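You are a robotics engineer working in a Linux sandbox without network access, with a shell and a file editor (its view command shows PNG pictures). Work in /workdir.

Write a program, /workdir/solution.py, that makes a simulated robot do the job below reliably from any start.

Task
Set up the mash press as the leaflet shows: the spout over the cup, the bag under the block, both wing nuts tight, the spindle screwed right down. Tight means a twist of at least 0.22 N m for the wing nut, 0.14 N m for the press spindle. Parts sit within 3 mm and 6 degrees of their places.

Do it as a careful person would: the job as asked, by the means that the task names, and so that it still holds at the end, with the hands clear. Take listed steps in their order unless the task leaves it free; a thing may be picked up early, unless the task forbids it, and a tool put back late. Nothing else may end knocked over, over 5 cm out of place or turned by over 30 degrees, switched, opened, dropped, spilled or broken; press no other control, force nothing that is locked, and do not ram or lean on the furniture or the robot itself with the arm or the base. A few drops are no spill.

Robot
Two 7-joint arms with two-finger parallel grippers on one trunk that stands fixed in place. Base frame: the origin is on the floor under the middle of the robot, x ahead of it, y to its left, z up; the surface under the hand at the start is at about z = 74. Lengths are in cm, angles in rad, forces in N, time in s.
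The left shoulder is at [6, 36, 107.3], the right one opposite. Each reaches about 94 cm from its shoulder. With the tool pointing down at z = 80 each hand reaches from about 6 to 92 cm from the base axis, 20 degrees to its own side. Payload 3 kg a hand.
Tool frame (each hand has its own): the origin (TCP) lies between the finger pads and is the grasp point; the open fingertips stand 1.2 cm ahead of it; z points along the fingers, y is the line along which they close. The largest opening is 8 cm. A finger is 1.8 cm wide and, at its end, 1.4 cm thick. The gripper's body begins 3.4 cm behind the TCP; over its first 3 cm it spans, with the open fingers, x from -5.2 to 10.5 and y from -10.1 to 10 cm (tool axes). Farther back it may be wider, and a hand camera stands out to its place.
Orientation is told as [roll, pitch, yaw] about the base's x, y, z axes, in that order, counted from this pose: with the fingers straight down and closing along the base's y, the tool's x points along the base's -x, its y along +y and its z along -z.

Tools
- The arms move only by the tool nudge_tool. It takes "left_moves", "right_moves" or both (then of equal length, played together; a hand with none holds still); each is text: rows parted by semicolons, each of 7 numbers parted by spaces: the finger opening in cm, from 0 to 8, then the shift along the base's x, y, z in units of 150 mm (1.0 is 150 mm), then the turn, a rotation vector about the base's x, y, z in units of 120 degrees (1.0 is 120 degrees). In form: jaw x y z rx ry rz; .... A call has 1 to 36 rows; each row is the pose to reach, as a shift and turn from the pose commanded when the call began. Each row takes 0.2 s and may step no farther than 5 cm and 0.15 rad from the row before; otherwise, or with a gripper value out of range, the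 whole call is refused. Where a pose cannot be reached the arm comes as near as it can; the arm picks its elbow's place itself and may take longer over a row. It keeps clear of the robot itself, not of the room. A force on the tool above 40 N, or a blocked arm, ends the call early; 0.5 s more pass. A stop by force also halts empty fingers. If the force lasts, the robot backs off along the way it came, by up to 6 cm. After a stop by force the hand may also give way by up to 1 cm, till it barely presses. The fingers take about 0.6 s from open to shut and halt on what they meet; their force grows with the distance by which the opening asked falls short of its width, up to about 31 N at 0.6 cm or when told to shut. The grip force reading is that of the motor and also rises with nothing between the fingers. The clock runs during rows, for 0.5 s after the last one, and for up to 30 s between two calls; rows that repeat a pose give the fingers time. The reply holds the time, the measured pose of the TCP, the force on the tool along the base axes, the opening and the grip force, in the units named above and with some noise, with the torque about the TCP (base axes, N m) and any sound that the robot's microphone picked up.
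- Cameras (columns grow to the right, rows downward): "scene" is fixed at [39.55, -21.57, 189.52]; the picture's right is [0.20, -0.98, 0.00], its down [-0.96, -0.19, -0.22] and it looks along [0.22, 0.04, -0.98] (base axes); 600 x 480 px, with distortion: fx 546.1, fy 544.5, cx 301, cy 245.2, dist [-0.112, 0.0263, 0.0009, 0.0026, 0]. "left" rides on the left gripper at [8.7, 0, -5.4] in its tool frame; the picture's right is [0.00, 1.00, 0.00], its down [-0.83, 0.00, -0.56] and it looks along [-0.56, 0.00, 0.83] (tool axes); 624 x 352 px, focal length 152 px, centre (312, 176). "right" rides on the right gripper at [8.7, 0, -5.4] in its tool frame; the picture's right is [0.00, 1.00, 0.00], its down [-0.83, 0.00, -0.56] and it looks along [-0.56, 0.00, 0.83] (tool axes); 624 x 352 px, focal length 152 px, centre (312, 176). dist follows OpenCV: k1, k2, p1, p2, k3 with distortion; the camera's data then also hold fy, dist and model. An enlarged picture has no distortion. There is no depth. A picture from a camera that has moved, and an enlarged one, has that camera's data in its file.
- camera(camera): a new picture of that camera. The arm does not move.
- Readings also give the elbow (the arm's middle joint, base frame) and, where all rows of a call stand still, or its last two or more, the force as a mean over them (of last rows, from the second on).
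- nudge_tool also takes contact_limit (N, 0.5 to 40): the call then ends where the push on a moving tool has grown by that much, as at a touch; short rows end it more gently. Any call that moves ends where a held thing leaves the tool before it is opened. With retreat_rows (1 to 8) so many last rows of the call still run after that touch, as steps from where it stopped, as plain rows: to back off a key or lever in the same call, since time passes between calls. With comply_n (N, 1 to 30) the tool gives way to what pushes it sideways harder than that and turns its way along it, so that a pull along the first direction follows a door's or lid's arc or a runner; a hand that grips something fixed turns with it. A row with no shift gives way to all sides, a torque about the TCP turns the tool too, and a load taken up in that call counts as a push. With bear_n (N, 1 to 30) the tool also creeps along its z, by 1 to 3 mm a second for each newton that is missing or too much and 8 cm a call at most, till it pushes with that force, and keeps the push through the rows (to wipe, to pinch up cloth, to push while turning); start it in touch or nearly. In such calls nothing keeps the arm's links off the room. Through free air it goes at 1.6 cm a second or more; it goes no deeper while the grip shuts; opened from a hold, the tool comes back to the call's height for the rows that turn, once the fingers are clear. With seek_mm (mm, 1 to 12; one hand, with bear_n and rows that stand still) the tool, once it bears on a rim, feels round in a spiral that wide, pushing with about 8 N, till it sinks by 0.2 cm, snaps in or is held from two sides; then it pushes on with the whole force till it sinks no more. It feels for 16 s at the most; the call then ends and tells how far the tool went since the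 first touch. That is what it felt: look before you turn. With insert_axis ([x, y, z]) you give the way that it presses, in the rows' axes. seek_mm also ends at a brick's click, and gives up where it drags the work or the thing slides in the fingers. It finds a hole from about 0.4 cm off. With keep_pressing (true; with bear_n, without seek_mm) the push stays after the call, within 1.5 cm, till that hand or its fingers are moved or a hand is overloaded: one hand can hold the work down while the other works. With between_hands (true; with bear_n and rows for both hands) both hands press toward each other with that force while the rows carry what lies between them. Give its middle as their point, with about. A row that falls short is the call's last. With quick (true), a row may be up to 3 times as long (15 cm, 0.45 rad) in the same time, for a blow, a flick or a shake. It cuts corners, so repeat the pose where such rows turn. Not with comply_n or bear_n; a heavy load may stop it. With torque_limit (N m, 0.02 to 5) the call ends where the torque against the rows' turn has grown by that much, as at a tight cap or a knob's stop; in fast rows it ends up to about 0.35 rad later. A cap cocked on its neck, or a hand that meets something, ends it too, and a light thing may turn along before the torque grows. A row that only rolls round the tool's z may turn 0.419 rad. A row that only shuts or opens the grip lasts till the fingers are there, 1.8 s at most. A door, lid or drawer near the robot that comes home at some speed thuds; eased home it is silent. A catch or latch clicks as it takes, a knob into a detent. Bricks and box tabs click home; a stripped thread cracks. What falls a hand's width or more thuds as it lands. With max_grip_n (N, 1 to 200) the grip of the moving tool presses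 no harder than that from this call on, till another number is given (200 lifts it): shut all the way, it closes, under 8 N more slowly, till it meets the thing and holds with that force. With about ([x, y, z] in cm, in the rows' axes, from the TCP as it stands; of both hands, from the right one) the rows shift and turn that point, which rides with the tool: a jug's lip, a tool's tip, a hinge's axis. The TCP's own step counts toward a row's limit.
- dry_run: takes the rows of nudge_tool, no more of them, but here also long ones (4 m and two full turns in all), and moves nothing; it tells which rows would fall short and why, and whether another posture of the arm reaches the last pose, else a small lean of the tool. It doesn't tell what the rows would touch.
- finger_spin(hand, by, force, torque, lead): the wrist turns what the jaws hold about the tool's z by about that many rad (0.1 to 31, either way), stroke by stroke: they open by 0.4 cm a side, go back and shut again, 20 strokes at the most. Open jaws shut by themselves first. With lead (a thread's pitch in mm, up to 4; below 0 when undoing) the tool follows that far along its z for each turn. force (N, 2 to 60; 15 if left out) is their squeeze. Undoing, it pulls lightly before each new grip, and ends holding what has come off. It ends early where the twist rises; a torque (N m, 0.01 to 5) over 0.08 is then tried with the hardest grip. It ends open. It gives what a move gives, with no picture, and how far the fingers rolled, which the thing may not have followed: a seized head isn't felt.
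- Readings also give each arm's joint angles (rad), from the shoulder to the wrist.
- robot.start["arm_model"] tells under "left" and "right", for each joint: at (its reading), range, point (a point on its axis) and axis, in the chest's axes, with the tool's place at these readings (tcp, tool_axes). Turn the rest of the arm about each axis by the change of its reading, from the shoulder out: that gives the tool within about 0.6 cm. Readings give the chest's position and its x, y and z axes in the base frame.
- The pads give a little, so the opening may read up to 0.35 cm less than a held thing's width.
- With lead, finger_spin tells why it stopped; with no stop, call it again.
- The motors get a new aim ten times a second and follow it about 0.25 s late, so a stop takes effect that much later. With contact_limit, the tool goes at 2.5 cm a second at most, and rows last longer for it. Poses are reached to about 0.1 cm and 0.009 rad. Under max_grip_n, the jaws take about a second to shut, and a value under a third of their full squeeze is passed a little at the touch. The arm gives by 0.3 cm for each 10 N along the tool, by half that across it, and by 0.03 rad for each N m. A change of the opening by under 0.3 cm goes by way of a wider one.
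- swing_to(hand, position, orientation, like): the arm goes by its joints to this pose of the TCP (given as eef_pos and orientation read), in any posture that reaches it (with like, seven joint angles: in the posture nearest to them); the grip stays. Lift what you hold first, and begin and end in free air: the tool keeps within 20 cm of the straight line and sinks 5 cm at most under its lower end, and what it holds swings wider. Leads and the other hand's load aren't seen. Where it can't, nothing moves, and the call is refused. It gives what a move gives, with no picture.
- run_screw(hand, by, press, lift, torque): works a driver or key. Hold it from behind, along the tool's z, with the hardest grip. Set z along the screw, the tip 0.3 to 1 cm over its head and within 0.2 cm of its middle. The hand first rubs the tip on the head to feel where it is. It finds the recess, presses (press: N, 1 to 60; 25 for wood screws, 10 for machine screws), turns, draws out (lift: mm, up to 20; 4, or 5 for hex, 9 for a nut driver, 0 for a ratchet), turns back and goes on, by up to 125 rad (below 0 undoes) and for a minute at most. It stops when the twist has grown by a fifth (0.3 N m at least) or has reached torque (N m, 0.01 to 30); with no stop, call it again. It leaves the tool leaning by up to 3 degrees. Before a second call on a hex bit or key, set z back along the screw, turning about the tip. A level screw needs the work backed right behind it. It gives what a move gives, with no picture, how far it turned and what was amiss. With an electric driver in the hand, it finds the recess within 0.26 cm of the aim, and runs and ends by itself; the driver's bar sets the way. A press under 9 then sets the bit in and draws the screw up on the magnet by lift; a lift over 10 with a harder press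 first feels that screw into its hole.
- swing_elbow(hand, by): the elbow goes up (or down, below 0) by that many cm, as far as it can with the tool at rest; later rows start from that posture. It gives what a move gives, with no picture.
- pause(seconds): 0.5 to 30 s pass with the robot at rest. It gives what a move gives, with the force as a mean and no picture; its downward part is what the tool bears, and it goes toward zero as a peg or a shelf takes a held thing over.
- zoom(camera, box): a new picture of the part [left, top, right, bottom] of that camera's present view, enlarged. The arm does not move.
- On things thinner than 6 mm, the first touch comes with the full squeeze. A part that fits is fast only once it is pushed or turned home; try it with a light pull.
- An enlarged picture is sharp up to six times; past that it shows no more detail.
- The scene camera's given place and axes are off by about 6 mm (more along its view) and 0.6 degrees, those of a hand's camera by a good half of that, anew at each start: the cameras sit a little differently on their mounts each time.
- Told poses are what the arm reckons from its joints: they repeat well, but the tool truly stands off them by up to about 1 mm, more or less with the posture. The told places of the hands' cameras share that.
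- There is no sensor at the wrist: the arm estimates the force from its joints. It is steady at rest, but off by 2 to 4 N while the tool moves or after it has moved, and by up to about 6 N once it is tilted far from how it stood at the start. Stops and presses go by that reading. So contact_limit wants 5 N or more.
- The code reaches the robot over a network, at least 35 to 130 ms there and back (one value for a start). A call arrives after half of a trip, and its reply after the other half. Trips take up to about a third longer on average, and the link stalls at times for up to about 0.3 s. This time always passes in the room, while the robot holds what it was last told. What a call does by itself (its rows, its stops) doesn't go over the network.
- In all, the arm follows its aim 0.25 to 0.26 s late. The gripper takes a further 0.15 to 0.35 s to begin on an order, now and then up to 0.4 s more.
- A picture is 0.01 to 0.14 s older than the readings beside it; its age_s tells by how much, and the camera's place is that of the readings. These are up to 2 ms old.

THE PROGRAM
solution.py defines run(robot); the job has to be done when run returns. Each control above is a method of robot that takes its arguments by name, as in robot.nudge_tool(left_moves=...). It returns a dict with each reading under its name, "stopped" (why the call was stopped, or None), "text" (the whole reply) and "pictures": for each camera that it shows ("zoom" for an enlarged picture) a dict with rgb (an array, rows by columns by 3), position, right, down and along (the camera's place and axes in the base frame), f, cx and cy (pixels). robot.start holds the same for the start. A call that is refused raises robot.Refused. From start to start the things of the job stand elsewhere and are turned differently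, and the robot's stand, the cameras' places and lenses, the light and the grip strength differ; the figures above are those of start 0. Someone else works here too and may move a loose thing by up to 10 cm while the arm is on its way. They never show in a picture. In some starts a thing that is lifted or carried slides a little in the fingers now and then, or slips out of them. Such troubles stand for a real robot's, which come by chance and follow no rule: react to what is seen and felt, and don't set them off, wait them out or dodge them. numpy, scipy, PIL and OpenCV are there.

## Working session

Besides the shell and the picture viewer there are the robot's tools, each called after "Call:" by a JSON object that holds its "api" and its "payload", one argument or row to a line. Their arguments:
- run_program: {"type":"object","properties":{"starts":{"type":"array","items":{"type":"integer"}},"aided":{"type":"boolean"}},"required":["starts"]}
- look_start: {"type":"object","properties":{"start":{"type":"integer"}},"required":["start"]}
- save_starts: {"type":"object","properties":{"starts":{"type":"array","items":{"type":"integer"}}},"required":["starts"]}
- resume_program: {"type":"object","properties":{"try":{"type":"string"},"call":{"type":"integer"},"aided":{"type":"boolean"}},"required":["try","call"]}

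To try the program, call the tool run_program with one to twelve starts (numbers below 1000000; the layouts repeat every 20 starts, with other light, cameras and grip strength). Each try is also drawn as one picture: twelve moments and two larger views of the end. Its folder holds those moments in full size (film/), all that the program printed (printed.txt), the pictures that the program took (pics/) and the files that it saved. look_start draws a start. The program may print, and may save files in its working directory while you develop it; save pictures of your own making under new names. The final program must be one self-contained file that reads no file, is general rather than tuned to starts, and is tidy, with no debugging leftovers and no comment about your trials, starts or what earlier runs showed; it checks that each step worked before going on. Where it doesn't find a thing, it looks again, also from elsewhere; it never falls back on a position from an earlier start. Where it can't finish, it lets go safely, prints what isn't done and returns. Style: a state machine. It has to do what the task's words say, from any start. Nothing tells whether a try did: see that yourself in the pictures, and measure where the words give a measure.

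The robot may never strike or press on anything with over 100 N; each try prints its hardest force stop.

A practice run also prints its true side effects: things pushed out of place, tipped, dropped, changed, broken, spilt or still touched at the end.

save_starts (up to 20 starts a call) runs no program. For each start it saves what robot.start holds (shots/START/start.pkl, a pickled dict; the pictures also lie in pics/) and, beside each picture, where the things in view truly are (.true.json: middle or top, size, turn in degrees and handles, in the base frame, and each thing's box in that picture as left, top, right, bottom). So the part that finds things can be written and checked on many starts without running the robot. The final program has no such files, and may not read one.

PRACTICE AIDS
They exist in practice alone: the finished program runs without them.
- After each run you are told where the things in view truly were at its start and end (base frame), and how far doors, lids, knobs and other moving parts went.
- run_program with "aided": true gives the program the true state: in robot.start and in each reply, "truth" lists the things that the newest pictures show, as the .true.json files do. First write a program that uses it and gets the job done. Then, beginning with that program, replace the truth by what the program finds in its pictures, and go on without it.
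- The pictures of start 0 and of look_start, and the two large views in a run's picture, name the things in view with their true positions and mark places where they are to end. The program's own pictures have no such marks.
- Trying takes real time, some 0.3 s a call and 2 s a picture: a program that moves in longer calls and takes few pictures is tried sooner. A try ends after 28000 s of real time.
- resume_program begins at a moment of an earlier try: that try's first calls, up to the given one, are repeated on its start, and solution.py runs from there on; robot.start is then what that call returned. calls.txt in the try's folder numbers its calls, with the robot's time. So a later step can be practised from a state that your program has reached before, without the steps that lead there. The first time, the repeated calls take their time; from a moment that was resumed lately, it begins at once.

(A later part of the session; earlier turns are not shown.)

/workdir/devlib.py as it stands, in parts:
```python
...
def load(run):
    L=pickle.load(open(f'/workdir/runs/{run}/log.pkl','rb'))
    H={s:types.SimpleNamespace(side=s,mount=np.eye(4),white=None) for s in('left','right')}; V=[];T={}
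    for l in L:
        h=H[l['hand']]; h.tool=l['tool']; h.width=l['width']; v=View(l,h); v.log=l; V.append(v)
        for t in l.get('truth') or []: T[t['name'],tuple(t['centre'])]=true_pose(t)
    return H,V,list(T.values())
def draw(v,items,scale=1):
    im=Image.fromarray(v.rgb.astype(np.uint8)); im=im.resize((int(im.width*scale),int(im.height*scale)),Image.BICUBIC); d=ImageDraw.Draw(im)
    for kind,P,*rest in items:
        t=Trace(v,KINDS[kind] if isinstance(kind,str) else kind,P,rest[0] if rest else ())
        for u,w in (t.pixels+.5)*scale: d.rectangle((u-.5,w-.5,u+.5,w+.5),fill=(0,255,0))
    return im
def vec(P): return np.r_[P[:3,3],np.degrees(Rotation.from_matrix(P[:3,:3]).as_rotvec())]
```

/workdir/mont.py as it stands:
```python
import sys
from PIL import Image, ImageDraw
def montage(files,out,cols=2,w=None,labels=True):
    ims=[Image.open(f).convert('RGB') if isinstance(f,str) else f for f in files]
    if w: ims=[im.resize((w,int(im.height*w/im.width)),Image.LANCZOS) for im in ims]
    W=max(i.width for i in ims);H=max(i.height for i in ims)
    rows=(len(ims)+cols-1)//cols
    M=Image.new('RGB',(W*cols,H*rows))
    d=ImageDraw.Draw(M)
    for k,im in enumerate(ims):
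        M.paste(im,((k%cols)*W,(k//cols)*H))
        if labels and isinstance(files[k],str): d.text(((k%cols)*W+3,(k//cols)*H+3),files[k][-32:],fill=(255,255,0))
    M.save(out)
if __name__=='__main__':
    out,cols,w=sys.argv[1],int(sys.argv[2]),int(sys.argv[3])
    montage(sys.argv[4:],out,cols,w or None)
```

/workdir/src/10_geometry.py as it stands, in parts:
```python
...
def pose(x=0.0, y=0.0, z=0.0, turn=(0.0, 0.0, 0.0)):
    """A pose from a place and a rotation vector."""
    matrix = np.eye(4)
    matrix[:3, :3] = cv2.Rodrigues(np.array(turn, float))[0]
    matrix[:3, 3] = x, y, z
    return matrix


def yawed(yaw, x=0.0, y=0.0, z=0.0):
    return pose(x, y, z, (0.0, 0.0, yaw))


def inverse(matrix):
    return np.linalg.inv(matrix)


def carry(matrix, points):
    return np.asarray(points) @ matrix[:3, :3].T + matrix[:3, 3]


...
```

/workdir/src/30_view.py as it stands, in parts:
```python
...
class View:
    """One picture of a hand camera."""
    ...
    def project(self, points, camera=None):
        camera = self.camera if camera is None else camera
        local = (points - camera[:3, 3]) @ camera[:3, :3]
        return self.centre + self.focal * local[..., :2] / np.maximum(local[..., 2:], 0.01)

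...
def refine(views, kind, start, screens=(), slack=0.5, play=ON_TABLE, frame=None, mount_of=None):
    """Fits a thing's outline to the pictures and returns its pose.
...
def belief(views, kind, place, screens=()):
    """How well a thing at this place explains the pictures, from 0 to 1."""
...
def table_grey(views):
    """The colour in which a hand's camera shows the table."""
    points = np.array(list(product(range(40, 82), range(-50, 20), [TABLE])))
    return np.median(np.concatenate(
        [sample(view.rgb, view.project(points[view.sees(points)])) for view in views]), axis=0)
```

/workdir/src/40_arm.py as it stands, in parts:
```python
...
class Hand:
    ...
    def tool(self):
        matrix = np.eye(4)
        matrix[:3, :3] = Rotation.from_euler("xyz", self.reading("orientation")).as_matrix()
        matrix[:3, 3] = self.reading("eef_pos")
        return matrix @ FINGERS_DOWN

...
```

View /workdir/tmp/a.png

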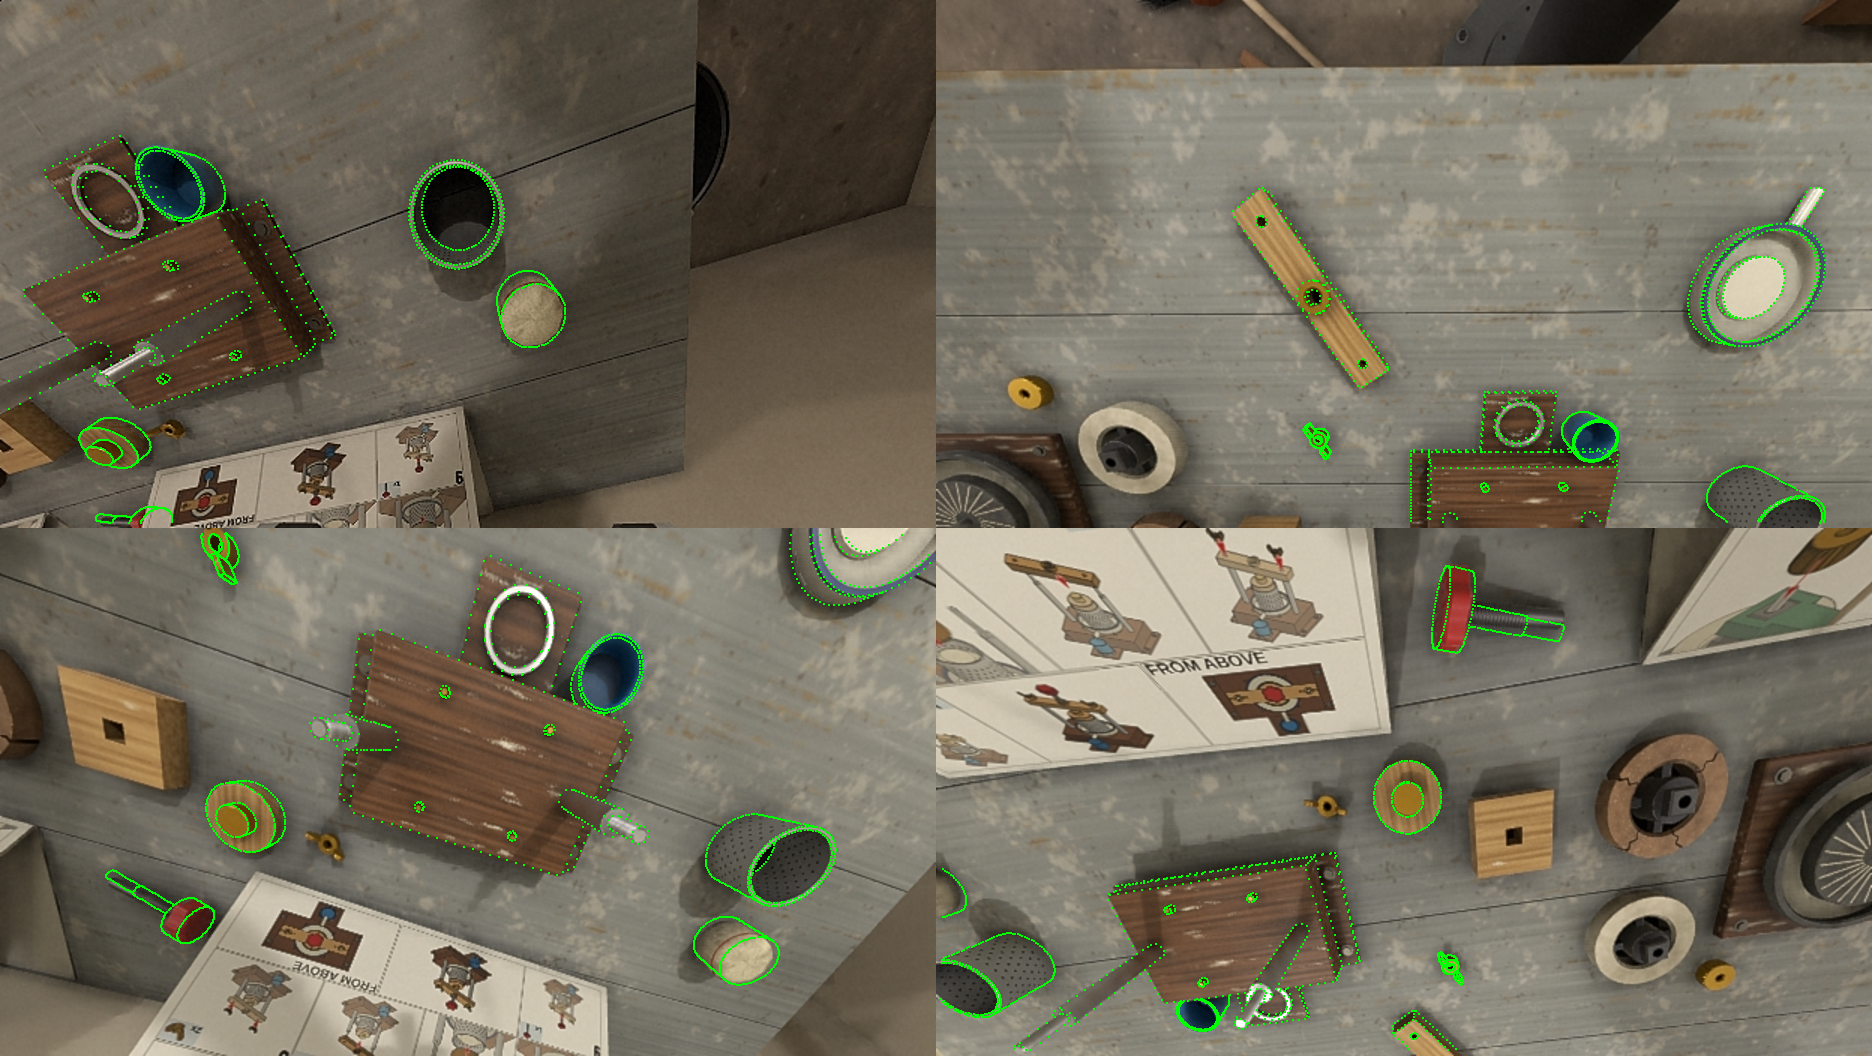

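```bash
cd /workdir; cat > t_close.py <<'EOF'
from devlib import *
L=pickle.load(open('runs/006_start0/log.pkl','rb'))
H={s:types.SimpleNamespace(side=s,mount=np.eye(4),white=None) for s in('left','right')}; V=[]
for l in L:
    h=H[l['hand']]; h.tool=np.eye(4); h.tool[:3,:3]=l['R']; h.tool[:3,3]=l['tcp']; h.width=l.get('width',8); v=View(l,h); v.name=l['name']; V.append(v)
H['right'].mount=pose(.19,.17,-.35,np.radians([-.3,-.23,.25])); H['left'].mount=pose(-.01,-.22,-.21,np.radians([-.39,.39,-.45]))
_,VS,T=load('020_start0')
for h in H.values(): h.white=table_grey([v for v in VS if v.hand.side==h.side])
T=T+[('press',yawed(0,72.13,-14.11,74))]
if __name__=='__main__':
    print([(i,v.name,v.hand.side[0]) for i,v in enumerate(V)])
    ims=[]
    for n in sys.argv[1:]:
        vs=[v for v in V if v.name and n in v.name]
        P=min((P for m,P in T if m==n),key=lambda P:np.linalg.norm(vs[0].project(P[:3,3])-[312,176]))
        for v in vs[:3]:
            Q=refine([v],KINDS[n],P,slack=0.3); print(n,vec(inverse(P)@Q),round(belief([v],KINDS[n],Q),2))
            c=v.project(carry(Q,KINDS[n].skin)); (a,b),(c,d)=c.min(0),c.max(0); r=max(c-a,d-b)*.6; m=np.array([a+c,b+d])/2; s=470/(2*r)
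            ims.append(draw(v,[(n,Q)],s).crop(tuple(int(x*s) for x in (*(m-r),*(m+r)))))
    montage(ims,'tmp/a.png',4)
EOF
python3 t_close.py bag nut spindle barrel
```

```text
[(0, 'cal', 'l'), (1, 'cal', 'l'), (2, 'cal', 'l'), (3, 'cal', 'l'), (4, 'cal', 'l'), (5, 'cal', 'l'), (6, 'cal', 'l'), (7, 'pan', 'l'), (8, 'pan', 'l'), (9, 'pan', 'l'), (10, 'barrel', 'l'), (11, 'barrel', 'l'), (12, 'bag', 'l'), (13, 'bag', 'l'), (14, 'press', 'l'), (15, 'press', 'l'), (16, 'cup', 'l'), (17, 'cal', 'r'), (18, 'cal', 'r'), (19, 'cal', 'r'), (20, 'cal', 'r'), (21, 'cal', 'r'), (22, 'cal', 'r'), (23, 'cal', 'r'), (24, 'beam', 'r'), (25, 'beam', 'r'), (26, 'nut', 'r'), (27, 'nut', 'r'), (28, 'block', 'r'), (29, 'block', 'r'), (30, 'spindle', 'r'), (31, 'spindle', 'r'), (32, 'press', 'r'), (33, 'press', 'r'), (34, 'press', 'r'), (35, 'press', 'r')]
bag [ 0.21 -0.46  0.    0.    0.   -7.5 ] 0.6
bag [ 0.28 -0.63  0.    0.    0.    4.36] 0.42
nut [-0.13 -0.14  0.    0.    0.    0.21] 0.68
nut [-0.27 -0.14  0.    0.    0.   -0.73] 0.66
spindle [ 0.13 -0.03  0.15  0.   -0.43 -0.08] 0.6
spindle [-0.04  0.01 -0.07  0.    0.22  0.04] 0.67
barrel [ 0.17  0.05  0.    0.    0.   13.89] 0.8
barrel [  0.15   0.03   0.     0.     0.   -13.69] 0.89
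```

View /workdir/tmp/a.png

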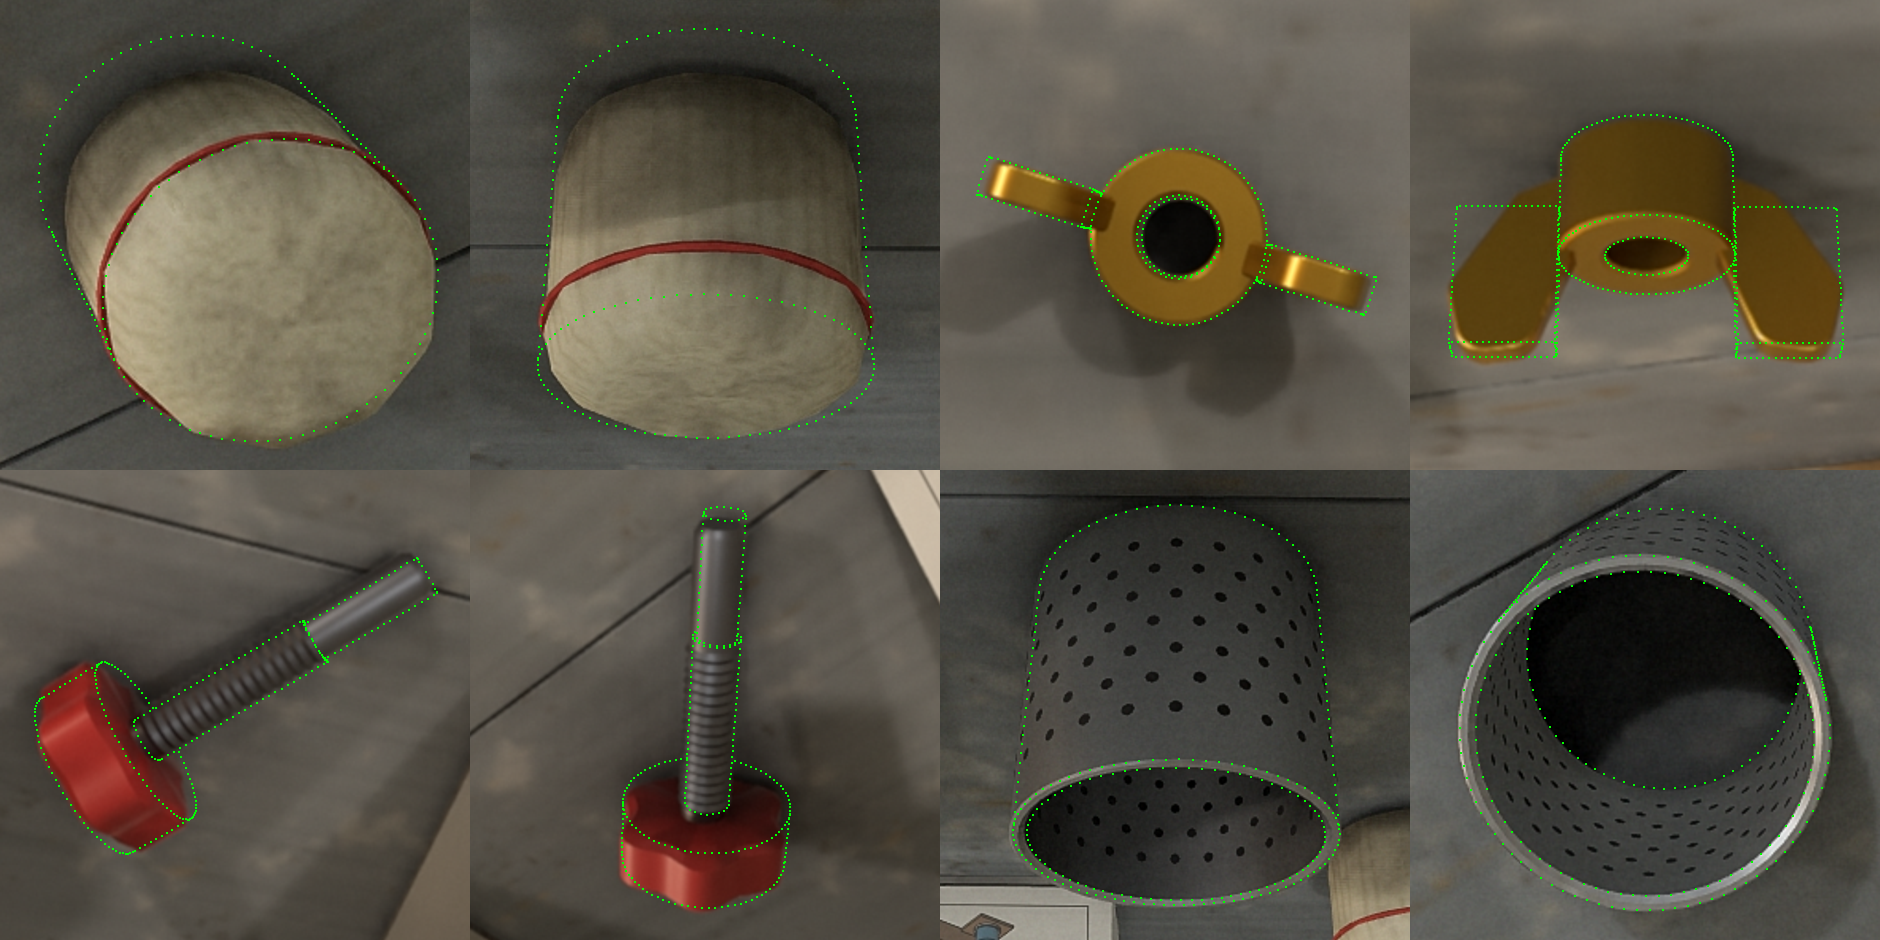

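```bash
cd /workdir && ls && ls src runs | head -80 && cat src/00_head.py src/10_geometry.py src/20_shapes.py
```

```text
__pycache__
calib_test.py
dev.py
devlib.py
geo.py
last.sh
lay.py
m1.py
m2.py
m3.py
m4.py
m5.py
meas.py
mont.py
pics
runs
shots
showlog.py
solution.py
src
start0
t_close.py
t_col.py
t_det.py
tmp
runs:
002_start0
003_start0
004_start0
005_start0
006_start0
007_start0
009_start0
010_start0
011_start0
012_start0
013_start0
014_start0
015_start0
016_start0
017_start0
018_start0
019_start0
020_start0
020_start1
020_start10
020_start11
020_start12
020_start14
020_start15
020_start19
020_start4
020_start5
020_start7
020_start8

src:
00_head.py
10_geometry.py
20_shapes.py
25_things.py
30_view.py
40_arm.py
"""Sets up the mash press: cup, pan, barrel, bag, block, beam, two wing nuts, spindle.

The hand cameras find the parts by colour and outline. The right hand builds the press; a part
that it cannot take directly is first set down nearer by either hand. Lengths are in cm, angles
in rad, forces in N, torques in N m. Poses are 4 x 4 matrices in the base frame.
"""
from dataclasses import dataclass, field
from itertools import product

import cv2
import numpy as np
from scipy import ndimage
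from scipy.optimize import least_squares
from scipy.spatial.transform import Rotation

TABLE = 74.0
PI = np.pi
UP = np.array([0.0, 0.0, 1.0])


# ------------------------------------------------------------------------------------ geometry

def pose(x=0.0, y=0.0, z=0.0, turn=(0.0, 0.0, 0.0)):
    """A pose from a place and a rotation vector."""
    matrix = np.eye(4)
    matrix[:3, :3] = cv2.Rodrigues(np.array(turn, float))[0]
    matrix[:3, 3] = x, y, z
    return matrix


def yawed(yaw, x=0.0, y=0.0, z=0.0):
    return pose(x, y, z, (0.0, 0.0, yaw))


def inverse(matrix):
    return np.linalg.inv(matrix)


def carry(matrix, points):
    return np.asarray(points) @ matrix[:3, :3].T + matrix[:3, 3]


def unit(vectors):
    return vectors / (np.linalg.norm(vectors, axis=-1, keepdims=True) + 1e-9)


def wrap(angle, period=2 * PI):
    return (angle + period / 2) % period - period / 2


def yaw_of(matrix):
    return np.arctan2(matrix[1, 0], matrix[0, 0])


def tilt_of(matrix):
    return np.arccos(np.clip(matrix[2, 2], -1, 1))


FINGERS_DOWN = np.diag([-1.0, 1.0, -1.0, 1.0])


def tool_pose(stance):
    """A stance is (x, y, z, yaw, roll, pitch); its yaw is not wrapped, as the wrist is not."""
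    x, y, z, yaw, roll, pitch = stance
    return yawed(yaw, x, y, z) @ pose(turn=(roll, pitch, 0.0)) @ FINGERS_DOWN


def stance_of(tool, near_yaw):
    """The stance of a tool pose, with the yaw that lies nearest to near_yaw."""
    x, y, z, w = Rotation.from_matrix((tool @ FINGERS_DOWN)[:3, :3]).as_quat()
    yaw = near_yaw + wrap(2 * np.arctan2(z, w) - near_yaw)
    lean = Rotation.from_matrix((yawed(-yaw) @ tool @ FINGERS_DOWN)[:3, :3]).as_rotvec()
    return np.array([*tool[:3, 3], yaw, lean[0], lean[1]])


def shifted(stance, shift):
    return stance + np.r_[shift, 0.0, 0.0, 0.0]


def spaced(low, high, step):
    return np.linspace(low, high, max(2, int(np.ceil(abs(high - low) / step)) + 1))


def centred(low, high, step):
    """Middles of equal pieces of a stretch, none longer than step."""
    ends = spaced(low, high, step)
    return (ends[1:] + ends[:-1]) / 2


def overshoot(excess):
    """Signed distance from the amounts by which a point lies outside each pair of faces."""
    outside = np.sqrt(sum(np.maximum(e, 0) ** 2 for e in excess))
    return outside + np.minimum(np.maximum.reduce(excess), 0)


# -------------------------------------------------------------------------------------- shapes

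SKIN = 0.004


def slab(starts, ways, half):
    """Where stretches enter and leave the space within half of a plane."""
    ways = np.where(np.abs(ways) < 1e-9, 1e-9, ways)
    middle, spread = -starts / ways, half / np.abs(ways)
    return middle - spread, middle + spread


class Box:
    """A box between the given x, y and z bounds of its frame."""

    def __init__(self, xs, ys, zs, colour=None, frame=np.eye(4)):
        bounds = np.array([xs, ys, zs], float)
        self.frame = frame @ pose(*bounds.mean(axis=1))
        self.half = np.ptp(bounds, axis=1) / 2
        self.colour = colour

    def distance(self, points):
        return overshoot([np.abs(points[..., k]) - self.half[k] for k in range(3)])

    def blocks(self, starts, ways):
        """Which of the stretches from starts to starts + ways pass through it."""
        ends = [slab(starts[:, k], ways[:, k], self.half[k] - SKIN) for k in range(3)]
        return (np.max([0 * ways[:, 0]] + [first for first, _ in ends], axis=0)
                < np.min([last for _, last in ends], axis=0).clip(max=1))

    def outline(self, eye, step):
        """Points on the edges, and the directions in which the edges run."""
        for axis, signs in product(range(3), product((-1, 1), repeat=2)):
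            run = centred(-self.half[axis], self.half[axis], step)
            along = np.tile(np.eye(3)[axis], (len(run), 1))
            yield np.insert(signs, axis, 0) * self.half + run[:, None] * along, along

    def skin(self, step):
        for axis, sign in product(range(3), (-1, 1)):
            runs = [centred(-half, half, step) for half in self.half]
            runs[axis] = [sign * self.half[axis]]
            yield np.array(list(product(*runs)))


class Tube:
    """A cylinder or cone along the z of its frame; hollow if it has a wall."""

    def __init__(self, radii, zs, colour=None, frame=np.eye(4), wall=None):
        self.frame = frame @ pose(z=np.mean(zs))
        self.radii = np.resize(radii, 2).astype(float)
        self.half = np.array([self.radii.max(), self.radii.max(), np.ptp(zs) / 2])
        self.slope = (self.radii[1] - self.radii[0]) / np.ptp(zs)
        self.colour, self.wall = colour, wall

    def radius(self, z):
        return np.interp(z, (-self.half[2], self.half[2]), self.radii)

    def distance(self, points):
        radial = np.hypot(points[..., 0], points[..., 1]) - self.radius(points[..., 2])
        if self.wall:
            radial = np.abs(radial + self.wall / 2) - self.wall / 2
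        return overshoot([radial, np.abs(points[..., 2]) - self.half[2]])

    def passage(self, starts, ways, inset):
        """Where the stretches enter and leave the endless cone, taken thinner by inset."""
        radius = self.radii.mean() - inset + self.slope * starts[:, 2]
        growth = self.slope * ways[:, 2]
        a = np.maximum(ways[:, 0] ** 2 + ways[:, 1] ** 2 - growth ** 2, 1e-6)
        b = starts[:, 0] * ways[:, 0] + starts[:, 1] * ways[:, 1] - radius * growth
        c = starts[:, 0] ** 2 + starts[:, 1] ** 2 - radius ** 2
        root = np.sqrt(np.maximum(b * b - a * c, 0))
        return (-b - root) / a, (-b + root) / a

    def blocks(self, starts, ways):
        first, last = slab(starts[:, 2], ways[:, 2], self.half[2] - SKIN)
        enter, leave = self.passage(starts, ways, SKIN)
        first, last = np.maximum(first, enter).clip(min=0), np.minimum(last, leave).clip(max=1)
        if not self.wall:
            return first < last
        enter, leave = self.passage(starts, ways, self.wall - SKIN)
        return (first < last) & ((first < enter) | (last > leave))

    @staticmethod
    def circle(radius, z, step):
        angles = centred(0, 2 * PI, min(step / radius, 0.7))
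        cos, sin = np.cos(angles), np.sin(angles)
        return np.c_[radius * cos, radius * sin, z + 0 * cos], np.c_[-sin, cos, 0 * cos]

    def outline(self, eye, step):
        low, high = -self.half[2], self.half[2]
        for z, inset in product((low, high), {0, self.wall or 0}):
            yield self.circle(self.radius(z) - inset, z, step)
        cosine = (self.radii.mean() + self.slope * eye[2]) / np.hypot(*eye[:2])
        if abs(cosine) < 1:
            zs = centred(low, high, step)
            for angle in np.arctan2(eye[1], eye[0]) + np.arccos(cosine) * np.array([-1, 1]):
                out = np.array([np.cos(angle), np.sin(angle), 0.0])
                yield (self.radius(zs)[:, None] * out + zs[:, None] * UP,
                       np.tile(self.slope * out + UP, (len(zs), 1)))

    def skin(self, step):
        low, high = -self.half[2], self.half[2]
        for z, inset in product(centred(low, high, step), {0, self.wall or 0}):
            yield self.circle(self.radius(z) - inset, z, step)[0]
        for z in (low, high):
            for inset in centred(0, self.wall or self.radius(z), step):
                yield self.circle(self.radius(z) - inset, z, step)[0]


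def placed(pieces, place=np.eye(4)):
    """Solids: pieces with the frames that they have where their thing stands."""
    return [(piece, place @ piece.frame) for piece in pieces]


def distance(solids, points):
    """Signed distance of the points from the nearest solid."""
    nearest = np.full(points.shape[:-1], 99.0)
    for piece, frame in solids:
        nearest = np.minimum(nearest, piece.distance((points - frame[:3, 3]) @ frame[:3, :3]))
    return nearest


def hidden(solids, points, eye):
    """Which points the solids hide from the eye."""
    blocked = np.zeros(len(points), bool)
    for piece, frame in solids:
        starts = (points - frame[:3, 3]) @ frame[:3, :3]
        blocked |= piece.blocks(starts, (eye - points) @ frame[:3, :3])
    return blocked


def outline(solids, eye, step):
    """Points on the edges and contours of the solids, and the directions in which these run."""
    points, ways = [], []
    for piece, frame in solids:
        for run, along in piece.outline((eye - frame[:3, 3]) @ frame[:3, :3], step):
            points.append(carry(frame, run))
            ways.append(unit(along) @ frame[:3, :3].T)
    return np.concatenate(points), np.concatenate(ways)


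def skin(pieces, step):
    """Points on a thing's surface, with the colour of each."""
    runs = [(carry(piece.frame, run), piece.colour) for piece in pieces for run in piece.skin(step)]
    points = np.concatenate([run for run, _ in runs])
    colours = np.concatenate([[colour] * len(run) for run, colour in runs])
    outer = distance(placed(pieces), points) > -SKIN
    return points[outer], colours[outer]
```

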